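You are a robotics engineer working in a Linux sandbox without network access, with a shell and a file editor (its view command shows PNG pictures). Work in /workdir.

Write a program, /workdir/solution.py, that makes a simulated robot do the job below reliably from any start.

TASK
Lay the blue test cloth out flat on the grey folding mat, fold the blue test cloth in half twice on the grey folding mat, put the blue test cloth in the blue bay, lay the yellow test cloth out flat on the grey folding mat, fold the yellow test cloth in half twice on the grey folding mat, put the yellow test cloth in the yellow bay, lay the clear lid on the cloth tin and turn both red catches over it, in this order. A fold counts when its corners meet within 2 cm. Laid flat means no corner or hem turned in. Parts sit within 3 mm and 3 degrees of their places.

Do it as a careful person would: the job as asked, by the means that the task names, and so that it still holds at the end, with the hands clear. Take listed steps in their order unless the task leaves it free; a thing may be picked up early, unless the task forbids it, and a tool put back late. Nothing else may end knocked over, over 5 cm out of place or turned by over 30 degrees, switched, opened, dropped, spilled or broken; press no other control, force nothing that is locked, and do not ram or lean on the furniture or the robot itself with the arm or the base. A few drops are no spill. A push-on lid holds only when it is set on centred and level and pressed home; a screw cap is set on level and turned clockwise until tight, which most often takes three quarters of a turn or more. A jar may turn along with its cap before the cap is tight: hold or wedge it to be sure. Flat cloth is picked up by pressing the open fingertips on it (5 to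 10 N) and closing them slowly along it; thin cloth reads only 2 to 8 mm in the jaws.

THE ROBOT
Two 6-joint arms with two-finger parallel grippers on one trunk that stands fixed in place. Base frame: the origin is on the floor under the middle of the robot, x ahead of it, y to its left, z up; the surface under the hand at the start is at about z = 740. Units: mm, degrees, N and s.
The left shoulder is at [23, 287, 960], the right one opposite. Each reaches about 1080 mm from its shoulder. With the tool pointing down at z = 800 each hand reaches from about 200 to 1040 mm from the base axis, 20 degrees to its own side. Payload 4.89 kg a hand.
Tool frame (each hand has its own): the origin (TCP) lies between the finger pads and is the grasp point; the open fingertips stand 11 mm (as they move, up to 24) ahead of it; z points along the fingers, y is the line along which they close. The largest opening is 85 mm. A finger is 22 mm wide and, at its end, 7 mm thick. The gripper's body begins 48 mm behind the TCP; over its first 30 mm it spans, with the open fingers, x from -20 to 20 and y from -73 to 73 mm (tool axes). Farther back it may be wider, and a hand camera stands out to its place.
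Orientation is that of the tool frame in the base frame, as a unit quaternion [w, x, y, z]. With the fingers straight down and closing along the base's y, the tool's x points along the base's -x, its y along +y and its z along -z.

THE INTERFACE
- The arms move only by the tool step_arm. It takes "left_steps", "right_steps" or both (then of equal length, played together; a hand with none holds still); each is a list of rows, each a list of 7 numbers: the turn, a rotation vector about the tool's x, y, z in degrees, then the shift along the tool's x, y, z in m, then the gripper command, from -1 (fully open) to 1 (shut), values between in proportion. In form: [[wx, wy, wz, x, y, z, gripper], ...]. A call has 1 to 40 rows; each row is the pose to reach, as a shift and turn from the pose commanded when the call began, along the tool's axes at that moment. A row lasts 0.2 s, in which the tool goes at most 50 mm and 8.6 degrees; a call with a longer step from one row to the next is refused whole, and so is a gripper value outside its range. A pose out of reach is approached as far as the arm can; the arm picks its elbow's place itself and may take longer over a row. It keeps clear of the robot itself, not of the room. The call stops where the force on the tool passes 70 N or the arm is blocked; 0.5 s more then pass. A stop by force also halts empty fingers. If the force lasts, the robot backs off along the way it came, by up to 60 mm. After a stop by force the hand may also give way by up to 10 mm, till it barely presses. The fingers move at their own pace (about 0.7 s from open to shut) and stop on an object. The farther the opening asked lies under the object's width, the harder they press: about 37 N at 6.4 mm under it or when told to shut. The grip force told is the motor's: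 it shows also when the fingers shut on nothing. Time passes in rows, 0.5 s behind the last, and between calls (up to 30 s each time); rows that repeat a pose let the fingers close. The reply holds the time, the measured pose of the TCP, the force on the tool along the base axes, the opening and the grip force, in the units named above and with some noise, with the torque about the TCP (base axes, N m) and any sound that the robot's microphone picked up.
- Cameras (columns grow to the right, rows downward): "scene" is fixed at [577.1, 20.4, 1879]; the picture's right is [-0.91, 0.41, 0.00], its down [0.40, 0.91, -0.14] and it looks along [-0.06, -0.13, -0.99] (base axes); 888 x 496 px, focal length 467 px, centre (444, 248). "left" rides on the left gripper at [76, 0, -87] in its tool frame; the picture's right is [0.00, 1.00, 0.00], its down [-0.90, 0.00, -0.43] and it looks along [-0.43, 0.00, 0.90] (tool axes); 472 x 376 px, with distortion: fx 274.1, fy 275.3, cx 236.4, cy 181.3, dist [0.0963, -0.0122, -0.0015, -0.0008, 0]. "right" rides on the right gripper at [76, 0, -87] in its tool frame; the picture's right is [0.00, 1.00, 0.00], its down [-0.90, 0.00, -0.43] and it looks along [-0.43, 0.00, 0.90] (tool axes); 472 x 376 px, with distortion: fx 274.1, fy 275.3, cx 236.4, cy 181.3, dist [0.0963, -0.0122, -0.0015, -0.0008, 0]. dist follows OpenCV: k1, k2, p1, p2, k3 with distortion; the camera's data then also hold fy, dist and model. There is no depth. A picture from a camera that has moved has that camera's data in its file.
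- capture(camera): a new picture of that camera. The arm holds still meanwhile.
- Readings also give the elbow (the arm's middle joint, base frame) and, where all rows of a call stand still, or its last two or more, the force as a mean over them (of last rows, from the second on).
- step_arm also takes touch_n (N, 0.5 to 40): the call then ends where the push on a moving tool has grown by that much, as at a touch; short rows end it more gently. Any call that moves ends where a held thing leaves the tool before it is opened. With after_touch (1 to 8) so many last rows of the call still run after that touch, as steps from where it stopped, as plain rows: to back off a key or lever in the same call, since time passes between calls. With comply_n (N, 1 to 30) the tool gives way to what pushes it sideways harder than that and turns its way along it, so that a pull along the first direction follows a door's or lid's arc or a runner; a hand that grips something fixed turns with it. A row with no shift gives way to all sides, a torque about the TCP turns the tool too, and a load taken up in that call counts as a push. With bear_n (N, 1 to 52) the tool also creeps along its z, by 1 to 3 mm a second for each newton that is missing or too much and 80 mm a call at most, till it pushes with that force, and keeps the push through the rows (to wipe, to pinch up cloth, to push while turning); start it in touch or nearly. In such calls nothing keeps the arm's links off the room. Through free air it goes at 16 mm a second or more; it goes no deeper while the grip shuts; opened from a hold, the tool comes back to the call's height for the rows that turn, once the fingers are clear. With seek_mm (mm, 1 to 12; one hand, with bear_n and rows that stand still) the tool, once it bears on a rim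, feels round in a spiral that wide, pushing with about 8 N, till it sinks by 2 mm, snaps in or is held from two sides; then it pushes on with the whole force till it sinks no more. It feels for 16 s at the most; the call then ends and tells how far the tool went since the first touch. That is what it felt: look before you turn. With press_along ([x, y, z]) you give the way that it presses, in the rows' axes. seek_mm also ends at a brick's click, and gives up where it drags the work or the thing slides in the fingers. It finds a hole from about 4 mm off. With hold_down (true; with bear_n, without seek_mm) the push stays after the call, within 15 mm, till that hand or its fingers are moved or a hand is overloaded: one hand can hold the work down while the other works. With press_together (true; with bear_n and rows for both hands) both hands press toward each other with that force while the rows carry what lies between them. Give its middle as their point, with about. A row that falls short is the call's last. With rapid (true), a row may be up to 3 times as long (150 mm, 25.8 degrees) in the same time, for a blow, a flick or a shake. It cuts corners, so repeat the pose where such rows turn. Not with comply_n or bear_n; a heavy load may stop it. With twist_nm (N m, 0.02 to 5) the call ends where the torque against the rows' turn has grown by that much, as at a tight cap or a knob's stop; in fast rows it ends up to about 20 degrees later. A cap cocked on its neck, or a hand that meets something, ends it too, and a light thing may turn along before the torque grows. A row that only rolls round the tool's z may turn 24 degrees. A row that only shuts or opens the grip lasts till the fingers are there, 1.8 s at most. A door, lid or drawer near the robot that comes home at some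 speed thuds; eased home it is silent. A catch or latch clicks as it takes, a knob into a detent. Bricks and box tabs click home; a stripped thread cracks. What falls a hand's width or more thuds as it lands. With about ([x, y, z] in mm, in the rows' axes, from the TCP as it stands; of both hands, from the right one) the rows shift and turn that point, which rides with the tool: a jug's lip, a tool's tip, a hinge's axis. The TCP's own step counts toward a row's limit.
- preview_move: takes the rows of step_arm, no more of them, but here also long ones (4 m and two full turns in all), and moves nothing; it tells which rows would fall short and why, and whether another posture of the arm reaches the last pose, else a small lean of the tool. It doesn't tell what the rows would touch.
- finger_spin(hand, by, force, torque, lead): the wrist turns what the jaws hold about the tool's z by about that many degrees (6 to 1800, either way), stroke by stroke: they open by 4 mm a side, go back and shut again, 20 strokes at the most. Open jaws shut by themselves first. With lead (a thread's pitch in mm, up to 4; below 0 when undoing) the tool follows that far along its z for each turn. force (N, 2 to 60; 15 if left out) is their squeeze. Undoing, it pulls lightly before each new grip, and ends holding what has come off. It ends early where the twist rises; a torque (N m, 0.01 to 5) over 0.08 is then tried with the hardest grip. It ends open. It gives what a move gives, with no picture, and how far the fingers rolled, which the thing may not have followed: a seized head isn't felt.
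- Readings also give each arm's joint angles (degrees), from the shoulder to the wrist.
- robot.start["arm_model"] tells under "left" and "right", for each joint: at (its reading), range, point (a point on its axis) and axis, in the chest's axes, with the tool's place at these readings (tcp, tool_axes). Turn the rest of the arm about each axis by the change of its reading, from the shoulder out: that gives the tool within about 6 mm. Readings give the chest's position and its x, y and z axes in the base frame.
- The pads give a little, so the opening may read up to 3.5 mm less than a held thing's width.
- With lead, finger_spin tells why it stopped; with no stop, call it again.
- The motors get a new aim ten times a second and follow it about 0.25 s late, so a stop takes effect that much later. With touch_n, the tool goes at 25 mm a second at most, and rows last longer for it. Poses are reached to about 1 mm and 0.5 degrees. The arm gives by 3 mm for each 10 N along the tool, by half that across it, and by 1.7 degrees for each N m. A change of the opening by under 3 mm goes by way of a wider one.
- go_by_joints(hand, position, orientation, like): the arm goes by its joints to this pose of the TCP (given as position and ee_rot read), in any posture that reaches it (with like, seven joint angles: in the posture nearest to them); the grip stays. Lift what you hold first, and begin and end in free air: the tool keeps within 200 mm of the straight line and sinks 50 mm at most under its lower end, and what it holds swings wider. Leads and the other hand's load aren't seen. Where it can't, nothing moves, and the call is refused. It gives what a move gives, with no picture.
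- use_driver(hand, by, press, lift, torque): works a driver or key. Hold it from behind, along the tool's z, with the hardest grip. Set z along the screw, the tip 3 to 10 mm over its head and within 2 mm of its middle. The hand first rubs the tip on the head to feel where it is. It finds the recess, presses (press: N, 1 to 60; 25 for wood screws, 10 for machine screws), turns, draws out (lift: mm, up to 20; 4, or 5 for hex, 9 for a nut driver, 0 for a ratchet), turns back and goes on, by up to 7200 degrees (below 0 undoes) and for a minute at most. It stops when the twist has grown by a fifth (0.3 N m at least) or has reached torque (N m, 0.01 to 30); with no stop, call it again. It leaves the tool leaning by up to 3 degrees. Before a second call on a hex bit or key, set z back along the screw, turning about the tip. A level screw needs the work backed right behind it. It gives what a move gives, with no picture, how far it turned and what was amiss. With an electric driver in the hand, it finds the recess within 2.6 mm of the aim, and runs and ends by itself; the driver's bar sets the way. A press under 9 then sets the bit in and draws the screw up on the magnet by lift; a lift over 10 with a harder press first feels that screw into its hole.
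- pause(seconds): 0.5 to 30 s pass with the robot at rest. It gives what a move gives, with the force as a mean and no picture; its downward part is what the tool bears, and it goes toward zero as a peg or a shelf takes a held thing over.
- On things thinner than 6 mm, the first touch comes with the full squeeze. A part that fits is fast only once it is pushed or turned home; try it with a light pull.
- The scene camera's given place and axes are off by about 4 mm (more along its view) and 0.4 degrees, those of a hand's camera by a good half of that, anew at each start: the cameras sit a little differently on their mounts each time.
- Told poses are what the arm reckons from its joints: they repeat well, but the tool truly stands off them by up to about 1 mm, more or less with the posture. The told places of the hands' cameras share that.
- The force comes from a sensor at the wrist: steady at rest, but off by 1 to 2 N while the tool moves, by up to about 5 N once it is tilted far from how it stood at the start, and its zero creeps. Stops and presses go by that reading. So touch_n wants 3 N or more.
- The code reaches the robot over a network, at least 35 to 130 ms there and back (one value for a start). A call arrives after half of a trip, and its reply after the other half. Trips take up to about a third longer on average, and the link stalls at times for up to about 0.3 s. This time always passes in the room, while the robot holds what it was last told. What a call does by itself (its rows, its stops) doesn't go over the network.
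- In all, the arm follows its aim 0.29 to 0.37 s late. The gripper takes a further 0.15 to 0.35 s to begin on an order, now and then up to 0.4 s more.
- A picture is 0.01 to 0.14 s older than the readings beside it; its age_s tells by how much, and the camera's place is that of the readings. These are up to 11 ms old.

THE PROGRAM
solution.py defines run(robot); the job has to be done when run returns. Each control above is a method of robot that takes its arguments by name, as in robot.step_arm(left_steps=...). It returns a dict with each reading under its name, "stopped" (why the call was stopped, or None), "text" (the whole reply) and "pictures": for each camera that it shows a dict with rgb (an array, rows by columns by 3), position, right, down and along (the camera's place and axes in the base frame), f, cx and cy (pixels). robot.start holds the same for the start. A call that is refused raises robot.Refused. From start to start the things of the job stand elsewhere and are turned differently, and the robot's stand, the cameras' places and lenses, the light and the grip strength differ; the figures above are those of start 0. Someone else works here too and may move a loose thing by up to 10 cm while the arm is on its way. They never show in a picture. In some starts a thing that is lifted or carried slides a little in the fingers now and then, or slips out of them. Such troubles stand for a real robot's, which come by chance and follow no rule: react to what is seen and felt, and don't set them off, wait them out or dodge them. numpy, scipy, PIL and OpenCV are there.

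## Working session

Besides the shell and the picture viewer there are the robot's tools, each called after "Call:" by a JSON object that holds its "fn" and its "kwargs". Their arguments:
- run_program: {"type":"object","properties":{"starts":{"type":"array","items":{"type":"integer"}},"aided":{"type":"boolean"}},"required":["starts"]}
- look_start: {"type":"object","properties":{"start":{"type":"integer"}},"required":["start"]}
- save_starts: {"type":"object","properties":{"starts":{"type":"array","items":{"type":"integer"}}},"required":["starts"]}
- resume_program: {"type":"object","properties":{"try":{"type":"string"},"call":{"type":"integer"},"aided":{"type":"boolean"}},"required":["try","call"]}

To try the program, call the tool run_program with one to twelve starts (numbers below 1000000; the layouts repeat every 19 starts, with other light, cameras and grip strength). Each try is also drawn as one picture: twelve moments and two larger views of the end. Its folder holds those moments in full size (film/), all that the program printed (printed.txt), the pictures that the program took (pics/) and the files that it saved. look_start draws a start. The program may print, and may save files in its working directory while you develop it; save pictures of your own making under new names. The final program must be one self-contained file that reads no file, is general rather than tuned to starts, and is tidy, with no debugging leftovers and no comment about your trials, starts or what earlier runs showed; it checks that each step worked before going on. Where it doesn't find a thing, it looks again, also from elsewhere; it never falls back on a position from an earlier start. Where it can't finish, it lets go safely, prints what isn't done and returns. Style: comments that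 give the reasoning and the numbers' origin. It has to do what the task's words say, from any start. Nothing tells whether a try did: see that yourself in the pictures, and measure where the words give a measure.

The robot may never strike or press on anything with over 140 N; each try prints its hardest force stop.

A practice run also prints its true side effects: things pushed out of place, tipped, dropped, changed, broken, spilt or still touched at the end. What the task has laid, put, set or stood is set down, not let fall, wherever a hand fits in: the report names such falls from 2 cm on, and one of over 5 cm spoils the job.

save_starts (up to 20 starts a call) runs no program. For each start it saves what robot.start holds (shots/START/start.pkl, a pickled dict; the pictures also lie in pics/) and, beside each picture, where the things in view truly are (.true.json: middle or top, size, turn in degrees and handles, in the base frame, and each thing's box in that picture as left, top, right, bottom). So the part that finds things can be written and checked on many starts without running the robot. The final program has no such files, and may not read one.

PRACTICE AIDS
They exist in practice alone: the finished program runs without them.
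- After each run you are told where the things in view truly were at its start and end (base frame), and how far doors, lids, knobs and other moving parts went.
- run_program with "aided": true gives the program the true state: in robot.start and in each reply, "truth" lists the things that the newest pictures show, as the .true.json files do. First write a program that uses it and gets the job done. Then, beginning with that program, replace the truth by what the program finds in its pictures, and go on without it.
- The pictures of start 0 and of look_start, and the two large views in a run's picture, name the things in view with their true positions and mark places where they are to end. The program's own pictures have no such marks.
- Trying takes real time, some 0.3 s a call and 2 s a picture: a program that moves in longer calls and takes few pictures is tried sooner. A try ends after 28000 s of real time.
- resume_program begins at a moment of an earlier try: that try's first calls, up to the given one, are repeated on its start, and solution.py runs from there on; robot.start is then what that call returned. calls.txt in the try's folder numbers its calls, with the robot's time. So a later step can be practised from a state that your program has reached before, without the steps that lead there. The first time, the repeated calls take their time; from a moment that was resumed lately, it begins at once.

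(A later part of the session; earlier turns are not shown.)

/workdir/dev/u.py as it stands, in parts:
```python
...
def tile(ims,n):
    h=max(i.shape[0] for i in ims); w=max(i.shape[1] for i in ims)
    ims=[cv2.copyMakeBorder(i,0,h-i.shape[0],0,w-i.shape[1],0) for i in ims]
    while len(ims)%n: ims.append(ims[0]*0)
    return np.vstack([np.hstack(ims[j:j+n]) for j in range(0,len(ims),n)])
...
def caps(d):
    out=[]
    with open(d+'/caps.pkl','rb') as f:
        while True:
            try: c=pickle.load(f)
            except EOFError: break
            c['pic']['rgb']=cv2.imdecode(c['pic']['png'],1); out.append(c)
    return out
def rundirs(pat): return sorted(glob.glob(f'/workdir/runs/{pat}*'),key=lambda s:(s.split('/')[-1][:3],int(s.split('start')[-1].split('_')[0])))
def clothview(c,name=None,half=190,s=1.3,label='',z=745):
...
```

Call:
{"fn": "run_program", "kwargs": {"starts": [0,3,4,5,9,11,14,15,16,18], "aided": true}}

```text
start 0: the program ran to its end; ended at 145 s after 53 calls; force stops 1, the hardest at 70 N; side effects: none; picture: runs/007_start0/film.png
truly, at the start (base frame, mm): blue test cloth middle [859.0, 57.0, 754.0], its own corners [[763.0, 61.0, 741.0], [733.0, 14.0, 741.0], [908.0, -65.0, 764.0], [946.0, 132.0, 745.0]], 40% lying open; grey folding mat top [545.0, -82.0, 742.0], turned -90.0 degrees; blue bay top [500.0, -442.0, 744.0], turned -90.0 degrees; yellow test cloth middle [867.0, -191.0, 761.0], its own corners [[837.0, -119.0, 756.0], [829.0, -224.0, 741.0], [920.0, -296.0, 741.0], [948.0, -167.0, 741.0]], 27% lying open; yellow bay top [680.0, -442.0, 744.0], turned -90.0 degrees; clear tin lid middle [659.0, 292.0, 757.0], turned 89.0 degrees; front turn catch middle [398.0, -438.0, 800.0], turned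 to -0.0 degrees (shut 0.0, open 90.0); cloth tin middle [590.0, -442.0, 765.0], turned -90.0 degrees; back turn catch middle [782.0, -438.0, 800.0], turned to 0.0 degrees (shut 0.0, open 90.0)
truly, at the end (base frame, mm): blue test cloth middle [553.0, -57.0, 745.0], its own corners [[424.0, 74.0, 761.0], [417.0, -188.0, 743.0], [686.0, -188.0, 743.0], [683.0, 68.0, 743.0]], 90% lying open; grey folding mat top [545.0, -82.0, 742.0], turned -90.0 degrees; yellow test cloth middle [867.0, -191.0, 761.0], its own corners [[837.0, -119.0, 756.0], [829.0, -224.0, 741.0], [920.0, -296.0, 741.0], [948.0, -167.0, 741.0]], 27% lying open; yellow bay top [680.0, -442.0, 744.0], turned -90.0 degrees; clear tin lid middle [659.0, 292.0, 757.0], turned 89.0 degrees
truly, parts that move: front turn catch turns from 0 (shut) to 90 (open) degrees: -0 at the start, -0 to -0 on the way, -0 at the end; back turn catch turns from 0 (shut) to 90 (open) degrees: 0 at the start, 0 to 0 on the way, 0 at the end
blue 5 0.9

start 3: the program ran to its end; ended at 152 s after 54 calls; force stops 0; side effects: none; picture: runs/007_start3/film.png
truly, at the start (base frame, mm): blue test cloth middle [908.0, 16.0, 755.0], its own corners [[817.0, 43.0, 741.0], [861.0, -47.0, 741.0], [941.0, -73.0, 741.0], [1033.0, 86.0, 747.0]], 34% lying open; grey folding mat top [595.0, -132.0, 742.0], turned -90.0 degrees; blue bay top [550.0, -492.0, 744.0], turned -90.0 degrees; yellow test cloth middle [892.0, -235.0, 755.0], its own corners [[882.0, -181.0, 740.0], [814.0, -237.0, 752.0], [911.0, -353.0, 741.0], [977.0, -240.0, 741.0]], 28% lying open; yellow bay top [730.0, -492.0, 744.0], turned -90.0 degrees; clear tin lid middle [714.0, 235.0, 757.0], turned -88.0 degrees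; front turn catch middle [448.0, -488.0, 800.0], turned to -0.0 degrees (shut 0.0, open 90.0); cloth tin middle [640.0, -492.0, 765.0], turned -90.0 degrees; back turn catch middle [832.0, -488.0, 800.0], turned to 0.0 degrees (shut 0.0, open 90.0)
truly, at the end (base frame, mm): blue test cloth middle [908.0, 16.0, 755.0], its own corners [[817.0, 43.0, 741.0], [861.0, -47.0, 741.0], [941.0, -73.0, 741.0], [1033.0, 86.0, 747.0]], 34% lying open; grey folding mat top [595.0, -132.0, 742.0], turned -90.0 degrees; yellow test cloth middle [612.0, -109.0, 743.0], its own corners [[753.0, 16.0, 743.0], [485.0, 36.0, 743.0], [471.0, -242.0, 743.0], [741.0, -246.0, 743.0]], 95% lying open; yellow bay top [730.0, -492.0, 744.0], turned -90.0 degrees; clear tin lid middle [714.0, 235.0, 757.0], turned -88.0 degrees
truly, parts that move: front turn catch turns from 0 (shut) to 90 (open) degrees: -0 at the start, -0 to -0 on the way, -0 at the end; back turn catch turns from 0 (shut) to 90 (open) degrees: 0 at the start, 0 to 0 on the way, 0 at the end
yellow 5 0.95

start 4: the program ran to its end; ended at 119 s after 41 calls; force stops 1, the hardest at 70 N; side effects: none; picture: runs/007_start4/film.png
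truly, at the start (base frame, mm): blue test cloth middle [859.0, 57.0, 754.0], its own corners [[763.0, 61.0, 741.0], [733.0, 14.0, 741.0], [908.0, -65.0, 764.0], [946.0, 132.0, 745.0]], 40% lying open; grey folding mat top [545.0, -82.0, 742.0], turned -90.0 degrees; blue bay top [500.0, -442.0, 744.0], turned -90.0 degrees; yellow test cloth middle [808.0, -184.0, 759.0], its own corners [[796.0, -154.0, 741.0], [749.0, -231.0, 741.0], [862.0, -292.0, 741.0], [882.0, -133.0, 741.0]], 27% lying open; yellow bay top [680.0, -442.0, 744.0], turned -90.0 degrees; clear tin lid middle [628.0, 296.0, 757.0], turned 103.0 degrees; front turn catch middle [398.0, -438.0, 800.0], turned to -0.0 degrees (shut 0.0, open 90.0); cloth tin middle [590.0, -442.0, 765.0], turned -90.0 degrees; back turn catch middle [782.0, -438.0, 800.0], turned to 0.0 degrees (shut 0.0, open 90.0)
truly, at the end (base frame, mm): blue test cloth middle [859.0, 57.0, 754.0], its own corners [[763.0, 61.0, 741.0], [733.0, 14.0, 741.0], [908.0, -65.0, 764.0], [946.0, 132.0, 745.0]], 40% lying open; grey folding mat top [545.0, -82.0, 742.0], turned -90.0 degrees; blue bay top [500.0, -442.0, 744.0], turned -90.0 degrees; yellow test cloth middle [541.0, -80.0, 744.0], its own corners [[422.0, -230.0, 743.0], [397.0, 45.0, 743.0], [667.0, 64.0, 747.0], [676.0, -195.0, 766.0]], 94% lying open; yellow bay top [680.0, -442.0, 744.0], turned -90.0 degrees; clear tin lid middle [628.0, 296.0, 757.0], turned 103.0 degrees
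truly, parts that move: front turn catch turns from 0 (shut) to 90 (open) degrees: -0 at the start, -0 to -0 on the way, -0 at the end; back turn catch turns from 0 (shut) to 90 (open) degrees: 0 at the start, 0 to 0 on the way, 0 at the end
yellow 3 0.94

start 5: the program ran to its end; ended at 161 s after 58 calls; force stops 1, the hardest at 70 N; side effects: none; picture: runs/007_start5/film.png
truly, at the start (base frame, mm): blue test cloth middle [875.0, 34.0, 754.0], its own corners [[784.0, 32.0, 741.0], [775.0, -30.0, 741.0], [936.0, -93.0, 746.0], [994.0, 109.0, 748.0]], 40% lying open; grey folding mat top [545.0, -82.0, 742.0], turned -90.0 degrees; blue bay top [500.0, -442.0, 744.0], turned -90.0 degrees; yellow test cloth middle [836.0, -211.0, 755.0], its own corners [[810.0, -181.0, 741.0], [755.0, -236.0, 756.0], [874.0, -329.0, 741.0], [922.0, -182.0, 741.0]], 32% lying open; yellow bay top [680.0, -442.0, 744.0], turned -90.0 degrees; clear tin lid middle [616.0, 320.0, 757.0], turned -86.0 degrees; back turn catch middle [782.0, -438.0, 800.0], turned to 0.0 degrees (shut 0.0, open 90.0); cloth tin middle [590.0, -442.0, 765.0], turned -90.0 degrees; front turn catch middle [398.0, -438.0, 800.0], turned to -0.0 degrees (shut 0.0, open 90.0)
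truly, at the end (base frame, mm): blue test cloth middle [573.0, -86.0, 746.0], its own corners [[439.0, 19.0, 765.0], [470.0, -230.0, 745.0], [637.0, -198.0, 743.0], [667.0, 68.0, 745.0]], 78% lying open; grey folding mat top [545.0, -82.0, 742.0], turned -90.0 degrees; yellow test cloth middle [836.0, -211.0, 755.0], its own corners [[810.0, -181.0, 741.0], [755.0, -236.0, 756.0], [874.0, -329.0, 741.0], [922.0, -182.0, 741.0]], 32% lying open; yellow bay top [680.0, -442.0, 744.0], turned -90.0 degrees; clear tin lid middle [616.0, 320.0, 757.0], turned -86.0 degrees
truly, parts that move: back turn catch turns from 0 (shut) to 90 (open) degrees: 0 at the start, 0 to 0 on the way, 0 at the end; front turn catch turns from 0 (shut) to 90 (open) degrees: -0 at the start, -0 to -0 on the way, -0 at the end
blue 5 0.78

start 9: the program ran to its end; ended at 114 s after 53 calls; force stops 8, the hardest at 70 N; side effects: none; picture: runs/007_start9/film.png
truly, at the start (base frame, mm): blue test cloth middle [772.0, -14.0, 756.0], its own corners [[679.0, 9.0, 741.0], [704.0, -57.0, 741.0], [792.0, -111.0, 741.0], [906.0, 26.0, 747.0]], 38% lying open; grey folding mat top [445.0, -132.0, 742.0], turned -90.0 degrees; blue bay top [400.0, -492.0, 744.0], turned -90.0 degrees; yellow test cloth middle [795.0, -276.0, 756.0], its own corners [[775.0, -221.0, 741.0], [724.0, -292.0, 762.0], [822.0, -392.0, 743.0], [876.0, -258.0, 741.0]], 30% lying open; yellow bay top [580.0, -492.0, 744.0], turned -90.0 degrees; clear tin lid middle [555.0, 242.0, 757.0], turned -89.0 degrees; back turn catch middle [682.0, -488.0, 800.0], turned to 0.0 degrees (shut 0.0, open 90.0); cloth tin middle [490.0, -492.0, 765.0], turned -90.0 degrees; front turn catch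 middle [298.0, -488.0, 800.0], turned to -0.0 degrees (shut 0.0, open 90.0)
truly, at the end (base frame, mm): blue test cloth middle [772.0, -14.0, 756.0], its own corners [[679.0, 9.0, 741.0], [704.0, -57.0, 741.0], [792.0, -111.0, 741.0], [906.0, 26.0, 747.0]], 38% lying open; grey folding mat top [445.0, -132.0, 742.0], turned -90.0 degrees; yellow test cloth middle [440.0, -119.0, 745.0], its own corners [[323.0, -262.0, 740.0], [575.0, -244.0, 743.0], [564.0, 29.0, 745.0], [303.0, -2.0, 743.0]], 90% lying open; yellow bay top [580.0, -492.0, 744.0], turned -90.0 degrees; clear tin lid middle [555.0, 242.0, 757.0], turned -89.0 degrees
truly, parts that move: back turn catch turns from 0 (shut) to 90 (open) degrees: 0 at the start, 0 to 0 on the way, 0 at the end; front turn catch turns from 0 (shut) to 90 (open) degrees: -0 at the start, -0 to -0 on the way, -0 at the end
yellow 5 0.9

start 11: the program ran to its end; ended at 158 s after 57 calls; force stops 1, the hardest at 70 N; side effects: none; picture: runs/007_start11/film.png
truly, at the start (base frame, mm): blue test cloth middle [909.0, 57.0, 754.0], its own corners [[813.0, 61.0, 741.0], [783.0, 14.0, 741.0], [958.0, -65.0, 764.0], [996.0, 132.0, 745.0]], 40% lying open; grey folding mat top [595.0, -82.0, 742.0], turned -90.0 degrees; blue bay top [550.0, -442.0, 744.0], turned -90.0 degrees; yellow test cloth middle [959.0, -198.0, 755.0], its own corners [[952.0, -151.0, 741.0], [881.0, -191.0, 759.0], [962.0, -324.0, 741.0], [1038.0, -199.0, 741.0]], 27% lying open; yellow bay top [730.0, -442.0, 744.0], turned -90.0 degrees; clear tin lid middle [708.0, 286.0, 757.0], turned 98.0 degrees; cloth tin middle [640.0, -442.0, 765.0], turned -90.0 degrees; front turn catch middle [448.0, -438.0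, 800.0], turned to -0.0 degrees (shut 0.0, open 90.0); back turn catch middle [832.0, -438.0, 800.0], turned to 0.0 degrees (shut 0.0, open 90.0)
truly, at the end (base frame, mm): blue test cloth middle [606.0, -80.0, 747.0], its own corners [[504.0, -187.0, 759.0], [714.0, -151.0, 743.0], [736.0, 39.0, 744.0], [480.0, 39.0, 761.0]], 75% lying open; grey folding mat top [595.0, -82.0, 742.0], turned -90.0 degrees; blue bay top [550.0, -442.0, 744.0], turned -90.0 degrees; yellow test cloth middle [959.0, -198.0, 755.0], its own corners [[952.0, -151.0, 741.0], [881.0, -191.0, 759.0], [962.0, -324.0, 741.0], [1038.0, -199.0, 741.0]], 27% lying open; yellow bay top [730.0, -442.0, 744.0], turned -90.0 degrees; clear tin lid middle [708.0, 286.0, 757.0], turned 98.0 degrees
truly, parts that move: front turn catch turns from 0 (shut) to 90 (open) degrees: -0 at the start, -0 to -0 on the way, -0 at the end; back turn catch turns from 0 (shut) to 90 (open) degrees: 0 at the start, 0 to 0 on the way, 0 at the end
blue 5 0.75

start 14: the program ran to its end; ended at 176 s after 64 calls; force stops 0; side effects: none; picture: runs/007_start14/film.png
truly, at the start (base frame, mm): blue test cloth middle [809.0, 57.0, 754.0], its own corners [[713.0, 61.0, 741.0], [683.0, 14.0, 741.0], [858.0, -65.0, 764.0], [896.0, 132.0, 745.0]], 40% lying open; grey folding mat top [495.0, -82.0, 742.0], turned -90.0 degrees; blue bay top [450.0, -442.0, 744.0], turned -90.0 degrees; yellow test cloth middle [839.0, -202.0, 754.0], its own corners [[796.0, -133.0, 753.0], [770.0, -228.0, 748.0], [889.0, -316.0, 742.0], [905.0, -159.0, 741.0]], 32% lying open; yellow bay top [630.0, -442.0, 744.0], turned -90.0 degrees; clear tin lid middle [683.0, 293.0, 757.0], turned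 90.0 degrees; back turn catch middle [732.0, -438.0, 800.0], turned to 0.0 degrees (shut 0.0, open 90.0); cloth tin middle [540.0, -442.0, 765.0], turned -90.0 degrees; front turn catch middle [348.0, -438.0, 800.0], turned to -0.0 degrees (shut 0.0, open 90.0)
truly, at the end (base frame, mm): blue test cloth middle [548.0, -88.0, 749.0], its own corners [[627.0, -183.0, 753.0], [619.0, 68.0, 761.0], [626.0, -183.0, 755.0], [389.0, -153.0, 749.0]], 42% lying open; grey folding mat top [495.0, -82.0, 742.0], turned -90.0 degrees; blue bay top [450.0, -442.0, 744.0], turned -90.0 degrees; yellow test cloth middle [839.0, -202.0, 754.0], its own corners [[796.0, -133.0, 753.0], [770.0, -228.0, 748.0], [889.0, -316.0, 742.0], [905.0, -159.0, 741.0]], 32% lying open; yellow bay top [630.0, -442.0, 744.0], turned -90.0 degrees; clear tin lid middle [683.0, 293.0, 757.0], turned 90.0 degrees
truly, parts that move: back turn catch turns from 0 (shut) to 90 (open) degrees: 0 at the start, 0 to 0 on the way, 0 at the end; front turn catch turns from 0 (shut) to 90 (open) degrees: -0 at the start, -0 to -0 on the way, -0 at the end
blue 5 0.42

start 15: the program ran to its end; ended at 133 s after 49 calls; force stops 0; side effects: none; picture: runs/007_start15/film.png
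truly, at the start (base frame, mm): blue test cloth middle [859.0, 57.0, 754.0], its own corners [[763.0, 61.0, 741.0], [733.0, 14.0, 741.0], [908.0, -65.0, 764.0], [946.0, 132.0, 745.0]], 40% lying open; grey folding mat top [545.0, -82.0, 742.0], turned -90.0 degrees; blue bay top [500.0, -442.0, 744.0], turned -90.0 degrees; yellow test cloth middle [898.0, -245.0, 754.0], its own corners [[877.0, -188.0, 740.0], [816.0, -260.0, 754.0], [954.0, -347.0, 741.0], [977.0, -232.0, 741.0]], 28% lying open; yellow bay top [680.0, -442.0, 744.0], turned -90.0 degrees; clear tin lid middle [650.0, 274.0, 757.0], turned -84.0 degrees; front turn catch middle [398.0, -438.0, 800.0], turned to -0.0 degrees (shut 0.0, open 90.0); cloth tin middle [590.0, -442.0, 765.0], turned -90.0 degrees; back turn catch middle [782.0, -438.0, 800.0], turned to 0.0 degrees (shut 0.0, open 90.0)
truly, at the end (base frame, mm): blue test cloth middle [859.0, 57.0, 754.0], its own corners [[763.0, 61.0, 741.0], [733.0, 14.0, 741.0], [908.0, -65.0, 764.0], [946.0, 132.0, 745.0]], 40% lying open; grey folding mat top [545.0, -82.0, 742.0], turned -90.0 degrees; blue bay top [500.0, -442.0, 744.0], turned -90.0 degrees; yellow test cloth middle [546.0, -51.0, 744.0], its own corners [[410.0, -189.0, 747.0], [685.0, -186.0, 743.0], [674.0, 89.0, 743.0], [412.0, 76.0, 745.0]], 96% lying open; yellow bay top [680.0, -442.0, 744.0], turned -90.0 degrees; clear tin lid middle [650.0, 274.0, 757.0], turned -84.0 degrees
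truly, parts that move: front turn catch turns from 0 (shut) to 90 (open) degrees: -0 at the start, -0 to -0 on the way, -0 at the end; back turn catch turns from 0 (shut) to 90 (open) degrees: 0 at the start, 0 to 0 on the way, 0 at the end
yellow 4 0.96

start 16: the program ran to its end; ended at 130 s after 51 calls; force stops 3, the hardest at 70 N; side effects: none; picture: runs/007_start16/film.png
truly, at the start (base frame, mm): blue test cloth middle [759.0, 31.0, 755.0], its own corners [[669.0, 41.0, 741.0], [680.0, -29.0, 741.0], [808.0, -88.0, 745.0], [884.0, 72.0, 747.0]], 35% lying open; grey folding mat top [445.0, -82.0, 742.0], turned -90.0 degrees; blue bay top [400.0, -442.0, 744.0], turned -90.0 degrees; yellow test cloth middle [781.0, -218.0, 757.0], its own corners [[761.0, -162.0, 741.0], [714.0, -238.0, 765.0], [810.0, -343.0, 741.0], [861.0, -201.0, 741.0]], 28% lying open; yellow bay top [580.0, -442.0, 744.0], turned -90.0 degrees; clear tin lid middle [545.0, 304.0, 757.0], turned -93.0 degrees; front turn catch middle [298.0, -438.0, 800.0], turned to -0.0 degrees (shut 0.0, open 90.0); cloth tin middle [490.0, -442.0, 765.0], turned -90.0 degrees; back turn catch middle [682.0, -438.0, 800.0], turned to 0.0 degrees (shut 0.0, open 90.0)
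truly, at the end (base frame, mm): blue test cloth middle [443.0, -53.0, 746.0], its own corners [[320.0, 83.0, 759.0], [306.0, -172.0, 747.0], [579.0, -186.0, 750.0], [580.0, 63.0, 743.0]], 87% lying open; grey folding mat top [445.0, -82.0, 742.0], turned -90.0 degrees; yellow test cloth middle [781.0, -218.0, 757.0], its own corners [[761.0, -162.0, 741.0], [714.0, -238.0, 765.0], [810.0, -343.0, 741.0], [861.0, -201.0, 741.0]], 28% lying open; yellow bay top [580.0, -442.0, 744.0], turned -90.0 degrees; clear tin lid middle [545.0, 304.0, 757.0], turned -93.0 degrees
truly, parts that move: front turn catch turns from 0 (shut) to 90 (open) degrees: -0 at the start, -0 to -0 on the way, -0 at the end; back turn catch turns from 0 (shut) to 90 (open) degrees: 0 at the start, 0 to 0 on the way, 0 at the end
blue 5 0.87

start 18: the program ran to its end; ended at 154 s after 53 calls; force stops 1, the hardest at 70 N; side effects: none; picture: runs/007_start18/film.png
truly, at the start (base frame, mm): blue test cloth middle [913.0, 60.0, 757.0], its own corners [[839.0, 50.0, 741.0], [846.0, -21.0, 741.0], [952.0, -51.0, 741.0], [1021.0, 142.0, 749.0]], 34% lying open; grey folding mat top [545.0, -82.0, 742.0], turned -90.0 degrees; blue bay top [500.0, -442.0, 744.0], turned -90.0 degrees; yellow test cloth middle [882.0, -204.0, 759.0], its own corners [[863.0, -153.0, 741.0], [835.0, -242.0, 747.0], [938.0, -316.0, 741.0], [945.0, -177.0, 741.0]], 27% lying open; yellow bay top [680.0, -442.0, 744.0], turned -90.0 degrees; clear tin lid middle [670.0, 304.0, 757.0], turned -94.0 degrees; front turn catch middle [398.0, -438.0, 800.0], turned to -0.0 degrees (shut 0.0, open 90.0); cloth tin middle [590.0, -442.0, 765.0], turned -90.0 degrees; back turn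 catch middle [782.0, -438.0, 800.0], turned to 0.0 degrees (shut 0.0, open 90.0)
truly, at the end (base frame, mm): blue test cloth middle [537.0, -55.0, 745.0], its own corners [[676.0, 73.0, 744.0], [406.0, 71.0, 755.0], [402.0, -180.0, 751.0], [653.0, -193.0, 747.0]], 87% lying open; grey folding mat top [545.0, -82.0, 742.0], turned -90.0 degrees; blue bay top [500.0, -442.0, 744.0], turned -90.0 degrees; yellow test cloth middle [882.0, -204.0, 759.0], its own corners [[863.0, -153.0, 741.0], [835.0, -242.0, 747.0], [938.0, -316.0, 741.0], [945.0, -177.0, 741.0]], 27% lying open; yellow bay top [680.0, -442.0, 744.0], turned -90.0 degrees; clear tin lid middle [670.0, 304.0, 757.0], turned -94.0 degrees
truly, parts that move: front turn catch turns from 0 (shut) to 90 (open) degrees: -0 at the start, -0 to -0 on the way, -0 at the end; back turn catch turns from 0 (shut) to 90 (open) degrees: 0 at the start, 0 to 0 on the way, 0 at the end
blue 5 0.87
```

```bash
cd /workdir/dev; cat > seq.py <<'E'
# one row per run: top views of the mat, with true corners (red) and grasped tips (green)
import sys,re
from u import *
rows=[]; sc=float(sys.argv[2]) if len(sys.argv)>2 else 2.0
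ds=rundirs(sys.argv[1])
if len(sys.argv)>3: ds=eval('ds['+sys.argv[3]+']')
for d in ds:
    log=open(d+'/log.txt').read().split('\n'); ims=[]
    C={c['n']:c for c in caps(d)}
    for i,l in enumerate(log):
        if l.startswith('TRUE'):
            j=i
            while not re.match(r'\[\d+ .*capture',log[j]): j-=1
            c=C[int(log[j].split()[0][1:])]; name=l.split()[2]
            t=c['truth'].get(name+' test cloth')
            if t is None: continue
            x,y,_=t['centre']; half=190
            im=clothview(c,name,half=half,s=sc,label=d.split('start')[-1]+' '+l.split()[1]+' '+str(t['lies_open']))
            for l2 in log[i+1:]:
                if l2.startswith('TRUE'): break
                if l2.startswith('PAIR'):
                    for p in re.findall(r'\[([-\d.]+), ([-\d.]+)\]',l2)[:2]:
                        cv2.circle(im,(int((y+half-float(p[1]))/sc),int((x+half-float(p[0]))/sc)),7,(0,255,0),1)
            ims.append(im)
    rows.append(np.hstack(ims))
cv2.imwrite('v/s.jpg',tile(rows,1),[1,88])
E
rm -f v/s.jpg; python3 seq.py 007 1.6 0:5; cp v/s.jpg v/s1.jpg;  python3 seq.py 007 1.6 5:10; grep -h "passed its" ../runs/007*/log.txt | cut -c1-190; tail -qn1 ../runs/007*/log.txt | cut -c1-50; grep -h "capture" ../runs/007_start14/log.txt | tail -1
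```

```text
[48 439s t=137.2] step_arm 5  l:[435.9, 59.5, 767.3] F[0.6, 0.0, 0.7] g11.2/0.2 r:[442.2, -182.2, 767.5] F[-0.3, 0.3, 1.1] g10.1/0.1 STOP stopped in row 3 (right hand): the force on the tool
[41 343s t=111.1] step_arm 5  l:[483.8, 30.7, 766.8] F[0.2, -1.9, 0.4] g1.5/8.8 r:[478.9, -142.7, 768.6] F[0.0, 2.6, 1.2] g2.2/10.2 STOP stopped in row 4 (right hand): the force on the tool 
[30 274s t=87.0] step_arm 5  l:[395.7, 136.2, 768.1] F[0.3, 0.6, 1.7] g2.1/14.5 r:[513.4, -80.6, 766.8] F[-1.0, 0.2, 3.0] g0.0/19.1 STOP stopped in row 5 (left hand): the force on the tool p
[46 375s t=121.9] step_arm 5  l:[331.2, 72.5, 766.3] F[1.4, 2.3, 4.0] g32.5/4.0 r:[324.8, -174.7, 768.7] F[2.4, 1.0, 3.2] g22.4/0.0 STOP stopped in row 2 (right hand): the force on the tool 
[47 380s t=123.1] step_arm 2  l:[330.7, 71.3, 767.1] F[-7.6, 0.9, 12.8] g2.4/4.8 r:[320.7, -176.0, 768.0] F[-3.5, -1.6, -0.5] g0.0/18.9 STOP stopped in row 2 (right hand): the force on the t
[23 235s t=68.0] step_arm 5  l:[534.8, 52.6, 768.2] F[0.5, 0.2, 0.1] g10.5/0.4 r:[438.5, -130.5, 767.3] F[-16.6, -5.3, 54.1] g9.9/1.2 STOP stopped in row 3 (right hand): the force on the too
[22 228s t=66.7] step_arm 5  l:[419.0, 62.2, 767.3] F[-0.1, -0.1, 3.5] g2.4/21.6 r:[606.1, 78.3, 767.9] F[0.8, 0.5, 1.0] g6.4/0.5 STOP stopped in row 4 (left hand): the force on the tool pas
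[54 502s t=154.2] step_arm 5  l:[448.7, 22.3, 768.0] F[-0.2, -0.6, 1.5] g2.0/9.9 r:[492.8, -221.1, 767.2] F[1.2, 0.9, 3.0] g1.6/1.1 STOP stopped in row 4 (right hand): the force on the tool 
[13 100s t=31.6] step_arm 5  l:[534.3, -112.3, 767.2] F[-1.0, 0.4, 0.1] g20.9/0.9 r:[410.4, -284.8, 767.3] F[22.8, 3.3, 12.8] g19.4/0.1 STOP stopped in row 2 (right hand): the force on the t
[14 110s t=33.8] step_arm 2  l:[534.8, -112.4, 767.4] F[-0.8, 0.1, 0.7] g2.5/4.0 r:[410.8, -284.8, 767.6] F[-6.2, 0.9, 13.8] g2.2/20.7 STOP stopped in row 2 (right hand): the force on the to
[34 255s t=79.8] step_arm 5  l:[325.8, 1.3, 766.3] F[1.1, -0.3, -1.0] g36.0/0.9 r:[336.0, -248.4, 768.4] F[4.7, 0.5, 2.7] g22.0/0.2 STOP stopped in row 2 (right hand): the force on the tool 
[35 259s t=80.9] step_arm 2  l:[325.0, 0.9, 767.4] F[-0.4, 1.0, -0.9] g0.7/0.0 r:[333.4, -249.5, 767.3] F[3.4, 0.9, 1.1] g0.0/17.2 STOP stopped in row 2 (right hand): the force on the tool p
[41 287s t=92.8] step_arm 5  l:[323.5, -1.1, 767.7] F[-0.9, 0.5, 0.0] g7.9/0.3 r:[330.4, -250.3, 768.7] F[-4.8, -2.1, -1.2] g9.4/0.4 STOP stopped in row 3 (right hand): the force on the tool
[43 301s t=96.6] step_arm 3  l:[324.4, 0.6, 767.3] F[-0.8, -1.0, -0.1] g2.2/11.2 r:[334.4, -250.2, 766.8] F[0.1, -1.5, 0.1] g0.0/17.2 STOP stopped in row 1 (right hand): the force on the too
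[48 318s t=106.5] step_arm 5  l:[320.8, -6.6, 767.4] F[-0.8, -0.3, 0.0] g22.3/0.0 r:[339.4, -245.7, 766.7] F[-1.6, -0.6, 21.1] g29.5/3.9 STOP stopped in row 2 (right hand): the force on the 
[49 321s t=107.3] step_arm 2  l:[320.7, -7.2, 767.9] F[-2.0, -1.7, 2.7] g4.7/3.0 r:[339.3, -245.2, 767.3] F[-0.2, 0.6, 4.5] g1.4/20.9 STOP stopped in row 2 (right hand): the force on the too
AREA 66702.0 True 5
AREA 56476.0 True 5
AREA 31524.0 True 3
AREA 70471.0 True 5
AREA 64459.0 True 5
AREA 64434.0 True 5
AREA 71171.0 True 4
AREA 70957.0 True 4
AREA 59071.0 True 4
AREA 68273.0 True 5
[64 557s t=None] capture  {'camera': 'right'}
```

View /workdir/dev/v/s1.jpg

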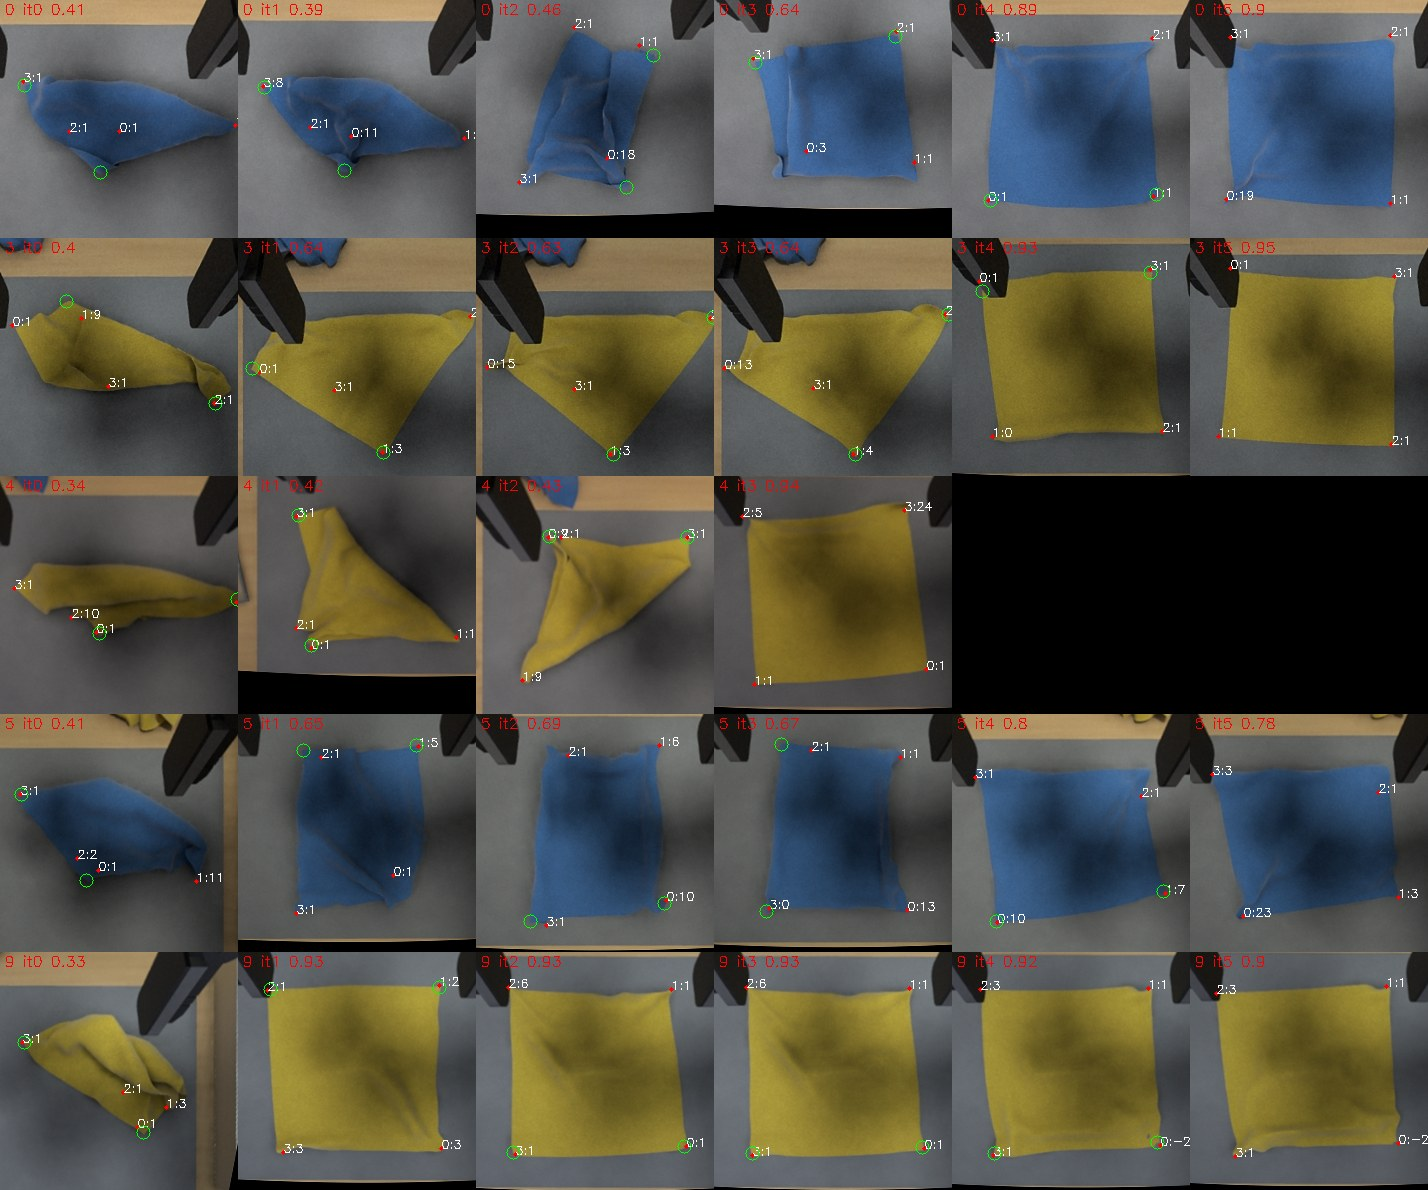

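View /workdir/dev/v/s.jpg

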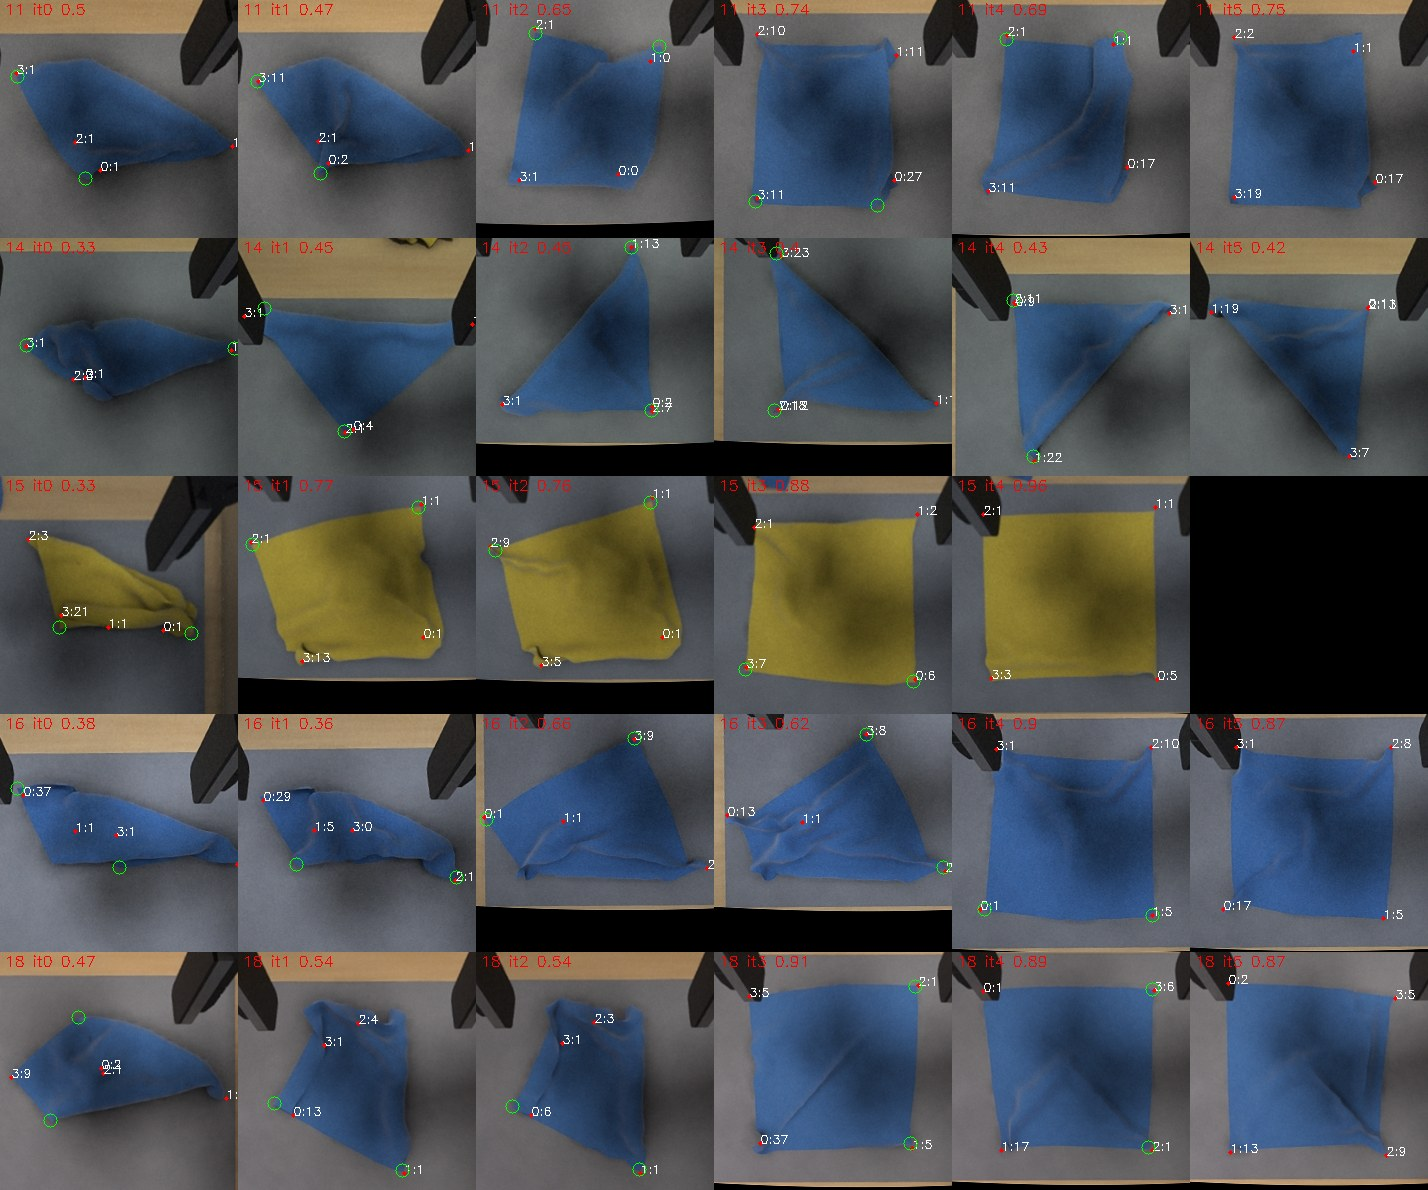

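```bash
cd /workdir/dev; cat > g.py <<'E'
import re,sys
from u import *
for d in rundirs(sys.argv[1]):
    log=open(d+'/log.txt').read().split('\n')
    for i,l in enumerate(log):
        if l.startswith(('PAIR','FETCH')):
            out=d.split('start')[-1]+' '+l[:4]+' '+' '.join(re.findall(r'ang (\S+ \S+)',l))
            for l2 in log[i+1:i+5]:
                if l2.startswith('short'): out+=' SHORT'; break
                if not l2.startswith('['): break
                v=re.findall(r'([lr]):\[\S+ \S+ (\S+)\] F\[\S+ \S+ (\S+)\] g(\S+)/',l2)
                out+=' | '+' '.join(f'{float(z):.0f}/{f}/g{g}' for h,z,f,g in v)+(' STOP' if 'STOP' in l2 else '')
                if float(v[0][1])>790: break
            w=[x for x in log[i+1:i+12] if x.startswith(('WIDTH','TRUE'))]
            print(out, w[0][6:] if w and w[0][0]=='W' else '')
E
python3 g.py 007 | cut -c1-170
```

```text
0 FETC  | 761/6.6/g55.6 | 766/12.1/g12.4 | 764/12.8/g12.4 | 794/-0.4/g12.1 
0 PAIR 92.4 110.9 | 765/3.3/g45.2 765/7.9/g45.5 | 767/8.8/g0.4 767/4.8/g4.9 | 778/0.2/g0.0 775/0.5/g4.3 STOP | 859/-0.3/g40.0 861/-0.2/g40.3 
0 PAIR 83.0 84.7 | 764/7.9/g45.2 764/5.6/g45.5 | 766/11.5/g2.9 767/9.5/g4.3 | 794/-0.7/g2.3 796/0.1/g4.3 164.4 2.4
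0 PAIR 65.9 84.3 | 763/4.7/g45.2 764/5.0/g45.2 | 766/10.5/g3.6 767/10.2/g3.2 | 796/-0.6/g3.6 796/-0.3/g2.0 207.7 1.5
0 PAIR 83.5 96.5 | 765/7.5/g45.2 764/7.2/g45.5 | 767/14.0/g3.2 767/11.9/g1.6 | 795/-0.5/g1.6 795/0.3/g1.6 240.1 2.5
0 PAIR 95.5 102.9 | 764/9.3/g45.2 764/7.9/g45.5 | 767/0.7/g11.2 768/1.1/g10.1 STOP | 767/4.6/g2.0 767/1.2/g0.0 | 798/-0.2/g2.0 798/0.3/g0.0 
3 FETC  | 761/5.5/g55.6 | 765/9.5/g8.4 | 765/11.4/g8.4 | 793/-0.2/g8.4 
3 PAIR 113.5 91.2 | 765/6.5/g45.2 765/5.6/g45.6 | 768/12.0/g3.6 767/69.2/g1.6 | 793/-0.2/g2.0 796/0.0/g1.6 313.2 2.4
3 PAIR 98.9 89.8 | 765/8.2/g45.6 764/8.7/g45.2 | 768/15.8/g7.6 767/12.7/g2.8 | 777/0.4/g2.0 779/0.6/g0.0 STOP | 860/-0.3/g40.0 859/-0.3/g40.0 
3 PAIR 84.5 83.6 | 765/5.8/g45.2 764/4.4/g45.6 | 767/13.8/g2.4 766/7.8/g1.6 | 777/-0.1/g0.0 779/0.5/g1.6 STOP | 861/0.0/g40.0 860/0.2/g39.6 
3 PAIR 72.5 88.1 | 764/5.4/g45.2 764/3.3/g45.2 | 766/10.2/g1.6 766/4.9/g2.0 | 796/-0.6/g1.6 798/0.0/g2.0 274.4 2.5
3 PAIR 79.0 92.6 | 765/8.0/g45.2 764/7.9/g45.2 | 767/12.4/g3.6 767/10.8/g3.6 | 793/0.4/g2.4 794/0.4/g1.6 243.4 1.9
4 FETC  | 761/7.2/g56.1 | 766/16.1/g2.9 | 793/0.0/g2.0 
4 PAIR 99.0 66.1 | 765/6.3/g45.5 764/6.2/g45.5 | 767/13.1/g4.8 767/12.5/g3.5 | 794/-0.4/g2.4 794/-0.5/g2.0 229.0 1.8
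4 PAIR 80.8 92.2 | 764/4.6/g45.5 765/5.8/g45.5 | 767/3.5/g2.4 768/1.0/g6.4 STOP | 800/-0.7/g2.4 799/-0.4/g1.5 200.3 2.8
4 PAIR 69.7 78.0 | 763/5.2/g45.1 764/4.2/g45.1 | 766/8.2/g4.4 767/9.0/g1.5 | 796/-0.9/g1.5 796/-0.8/g1.5 269.0 2.7
5 FETC  | 760/4.4/g55.6 | 765/9.4/g10.4 | 765/11.1/g10.4 | 794/-0.7/g8.8 
5 PAIR 82.7 114.9 | 765/5.2/g45.6 765/8.5/g45.6 | 767/10.6/g2.0 768/15.0/g4.0 | 795/-0.4/g2.0 794/0.3/g3.2 154.2 2.2
5 PAIR 89.3 81.1 | 765/3.8/g45.2 764/7.6/g45.6 | 767/9.6/g1.6 767/14.3/g3.2 | 796/-0.3/g1.6 795/0.5/g1.6 165.4 2.3
5 PAIR 78.6 62.7 | 764/6.3/g44.9 764/6.2/g45.6 | 767/13.1/g3.2 767/10.2/g2.3 | 796/-0.1/g1.6 796/0.4/g2.3 207.0 2.5
5 PAIR 76.4 86.2 | 765/8.6/g45.6 764/8.9/g45.2 | 769/2.4/g2.3 767/15.7/g4.4 | 792/-0.2/g2.3 794/0.2/g2.0 273.9 2.4
5 PAIR 90.9 83.4 | 766/9.9/g45.2 764/8.9/g45.2 | 768/1.5/g2.0 767/3.0/g1.6 STOP | 799/-0.2/g2.0 799/-0.5/g0.0 
9 FETC  | 762/9.2/g56.2 | 766/14.7/g3.2 | 793/0.0/g3.2 
9 PAIR 88.0 98.2 | 765/1.4/g45.4 764/16.9/g45.4 | 767/0.1/g20.9 767/12.8/g19.4 STOP | 767/0.7/g2.5 768/13.8/g2.2 STOP | 799/0.1/g2.5 800/-0.1/g2.2 243.2 0.3
9 PAIR 95.8 81.2 | 765/5.6/g45.7 765/9.1/g46.1 | 767/10.5/g2.2 767/28.7/g2.2 | 795/-1.7/g2.2 794/-0.1/g2.2 239.9 2.4
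9 PAIR 96.7 90.8 | 765/13.8/g45.7 764/16.6/g46.4 | 766/-1.0/g36.0 768/2.7/g22.0 STOP | 767/-0.9/g0.7 767/1.1/g0.0 STOP | 800/-1.5/g0.7 799/0.2/g0.0 
9 PAIR 86.1 82.1 | 764/11.5/g46.1 765/9.3/g46.1 | 768/0.0/g7.9 769/-1.2/g9.4 STOP | 767/4.7/g2.2 768/4.5/g0.0 | 767/-0.1/g2.2 767/0.1/g0.0 STOP 
9 PAIR 88.5 103.4 | 765/4.8/g45.7 765/-0.1/g45.4 | 767/0.0/g22.3 767/21.1/g29.5 STOP | 768/2.7/g4.7 767/4.5/g1.4 STOP | 785/0.1/g2.2 785/0.6/g0.0 STOP 
11 FETC  | 762/7.7/g55.9 | 766/12.0/g11.5 | 766/15.7/g11.5 | 790/-0.8/g11.5 
11 PAIR 93.4 106.8 | 764/4.3/g45.5 765/6.8/g45.5 | 766/7.2/g0.0 768/12.6/g4.1 | 778/-0.6/g0.0 776/-0.3/g3.7 STOP | 862/-0.9/g40.0 860/-1.5/g40.3 
11 PAIR 81.6 78.9 | 764/2.4/g45.1 764/5.2/g45.1 | 766/5.6/g1.9 766/10.4/g3.3 | 797/-0.5/g1.9 795/-0.3/g3.3 181.3 2.3
11 PAIR 89.5 75.5 | 764/2.5/g45.1 765/7.4/g45.9 | 766/5.3/g3.0 768/11.3/g11.8 | 766/7.2/g3.0 768/15.8/g11.8 | 796/-0.3/g1.9 792/-0.8/g11.5 193.1 2.3
11 PAIR 96.8 124.6 | 764/8.6/g45.1 765/6.2/g44.4 | 767/0.4/g1.5 769/1.2/g2.2 STOP | 799/-0.3/g1.5 798/-1.0/g2.2 173.0 2.2
11 PAIR 89.1 91.4 | 764/8.4/g45.1 764/3.8/g45.5 | 766/11.8/g1.9 766/9.9/g3.0 | 794/-0.5/g1.9 796/-0.4/g3.0 183.0 2.0
14 FETC  | 762/8.1/g56.1 | 765/11.7/g12.8 | 765/15.0/g12.8 | 791/-0.5/g12.8 
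14 PAIR 83.3 47.1 | 764/8.0/g46.0 764/8.0/g45.6 | 767/16.1/g2.1 766/14.1/g1.7 | 794/0.0/g2.1 795/-0.3/g1.7 387.9 2.6
14 PAIR 82.3 103.4 | 765/7.3/g45.6 765/10.0/g46.0 | 767/14.0/g2.3 768/21.6/g2.3 | 794/-0.1/g2.3 793/-0.7/g2.3 226.2 0.2
14 PAIR 80.1 46.3 | 764/2.6/g44.7 764/7.0/g45.1 | 766/7.9/g2.7 767/12.4/g1.7 | 798/-0.1/g2.7 795/-0.5/g1.7 253.5 1.6
14 PAIR 19.5 43.8 | 763/6.0/g45.1 765/4.7/g45.6 | 766/12.1/g3.1 767/10.8/g3.6 | 796/0.0/g2.7 795/-0.6/g1.3 266.0 1.8
14 PAIR 57.6 75.8 | 764/8.3/g45.6 765/5.7/g45.6 | 766/14.5/g12.8 767/10.6/g4.0 | 766/16.8/g12.8 767/12.3/g4.0 | 794/0.0/g12.8 794/-0.7/g2.7 244.7 2.5
15 FETC  | 761/5.2/g55.7 | 765/11.6/g11.2 | 765/12.9/g11.2 | 793/-0.2/g2.9 
15 PAIR 96.7 96.4 | 765/9.4/g46.1 765/5.9/g45.6 | 768/14.4/g2.4 767/12.0/g4.0 | 792/0.5/g2.4 795/0.1/g3.5 227.1 1.6
15 PAIR 86.1 87.8 | 765/10.5/g43.5 765/8.5/g45.6 | 768/16.8/g7.7 767/16.2/g2.4 | 787/0.2/g1.9 789/1.0/g0.0 STOP | 860/0.0/g40.0 860/0.0/g40.0 
15 PAIR 86.2 82.0 | 765/8.3/g45.6 765/7.7/g46.1 | 768/13.6/g2.9 767/13.8/g1.6 | 793/0.2/g2.4 794/-0.1/g1.6 238.3 2.7
15 PAIR 88.1 94.3 | 765/7.1/g46.1 765/5.9/g46.4 | 767/15.3/g5.1 767/14.7/g3.5 | 794/0.3/g1.6 794/0.3/g2.4 263.8 1.8
16 FETC  | 760/5.4/g55.6 | 765/9.6/g2.1 | 795/-0.3/g2.1 
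16 PAIR 77.2 153.4 | 763/7.7/g45.8 766/10.0/g45.5 | 766/9.9/g0.0 768/17.8/g3.1 | 770/0.4/g0.0 770/0.9/g1.0 STOP | 859/0.4/g39.9 860/-0.3/g39.9 
16 PAIR 97.7 64.8 | 765/9.3/g45.5 763/3.7/g45.1 | 768/14.4/g10.5 766/10.5/g2.1 | 768/16.6/g10.8 766/10.9/g2.1 | 791/0.4/g2.8 797/-0.2/g2.1 299.0 2.2
16 PAIR 90.0 95.5 | 765/8.8/g44.8 764/6.7/g45.5 | 768/1.7/g2.1 767/3.0/g0.0 STOP | 798/-0.3/g2.1 800/-0.1/g0.0 
16 PAIR 80.6 48.6 | 764/10.8/g45.8 764/6.0/g45.5 | 767/2.6/g21.7 766/0.5/g22.4 STOP | 767/6.9/g2.1 766/5.0/g1.8 | 798/0.0/g2.1 799/0.5/g1.8 225.4 2.8
16 PAIR 88.3 91.2 | 765/13.4/g45.5 764/3.6/g46.5 | 766/4.0/g32.5 769/3.2/g22.4 STOP | 767/12.8/g2.4 768/-0.5/g0.0 STOP | 800/0.1/g2.4 799/-0.6/g0.0 
18 FETC  | 760/3.1/g55.2 | 764/8.8/g2.8 | 797/-0.1/g2.8 
18 PAIR 114.4 144.4 | 765/7.0/g45.3 765/7.4/g45.6 | 768/14.2/g8.1 768/14.8/g3.7 | 768/17.7/g6.8 768/16.7/g3.7 | 791/-0.4/g1.9 792/-0.5/g3.1 126.4 1.6
18 PAIR 87.9 86.2 | 765/8.9/g45.6 765/8.9/g45.3 | 768/0.1/g10.5 767/54.1/g9.9 STOP | 768/8.2/g1.6 768/1.0/g1.9 | 797/-1.1/g0.0 797/0.3/g1.9 
18 PAIR 86.4 65.6 | 765/10.7/g45.6 764/7.9/g45.6 | 767/13.4/g1.9 766/12.8/g1.6 | 793/-0.5/g1.9 796/-0.2/g2.5 219.6 1.8
18 PAIR 87.2 97.1 | 765/7.8/g45.6 765/8.7/g45.3 | 768/13.3/g1.9 768/16.8/g4.3 | 794/-1.2/g1.9 793/-0.3/g1.6 229.5 2.0
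18 PAIR 84.1 88.9 | 765/8.7/g45.6 765/7.8/g45.6 | 768/11.5/g1.9 768/15.5/g3.7 | 778/-0.7/g1.9 778/-0.4/g0.0 STOP | 861/-2.0/g40.0 861/-0.4/g40.0 
```

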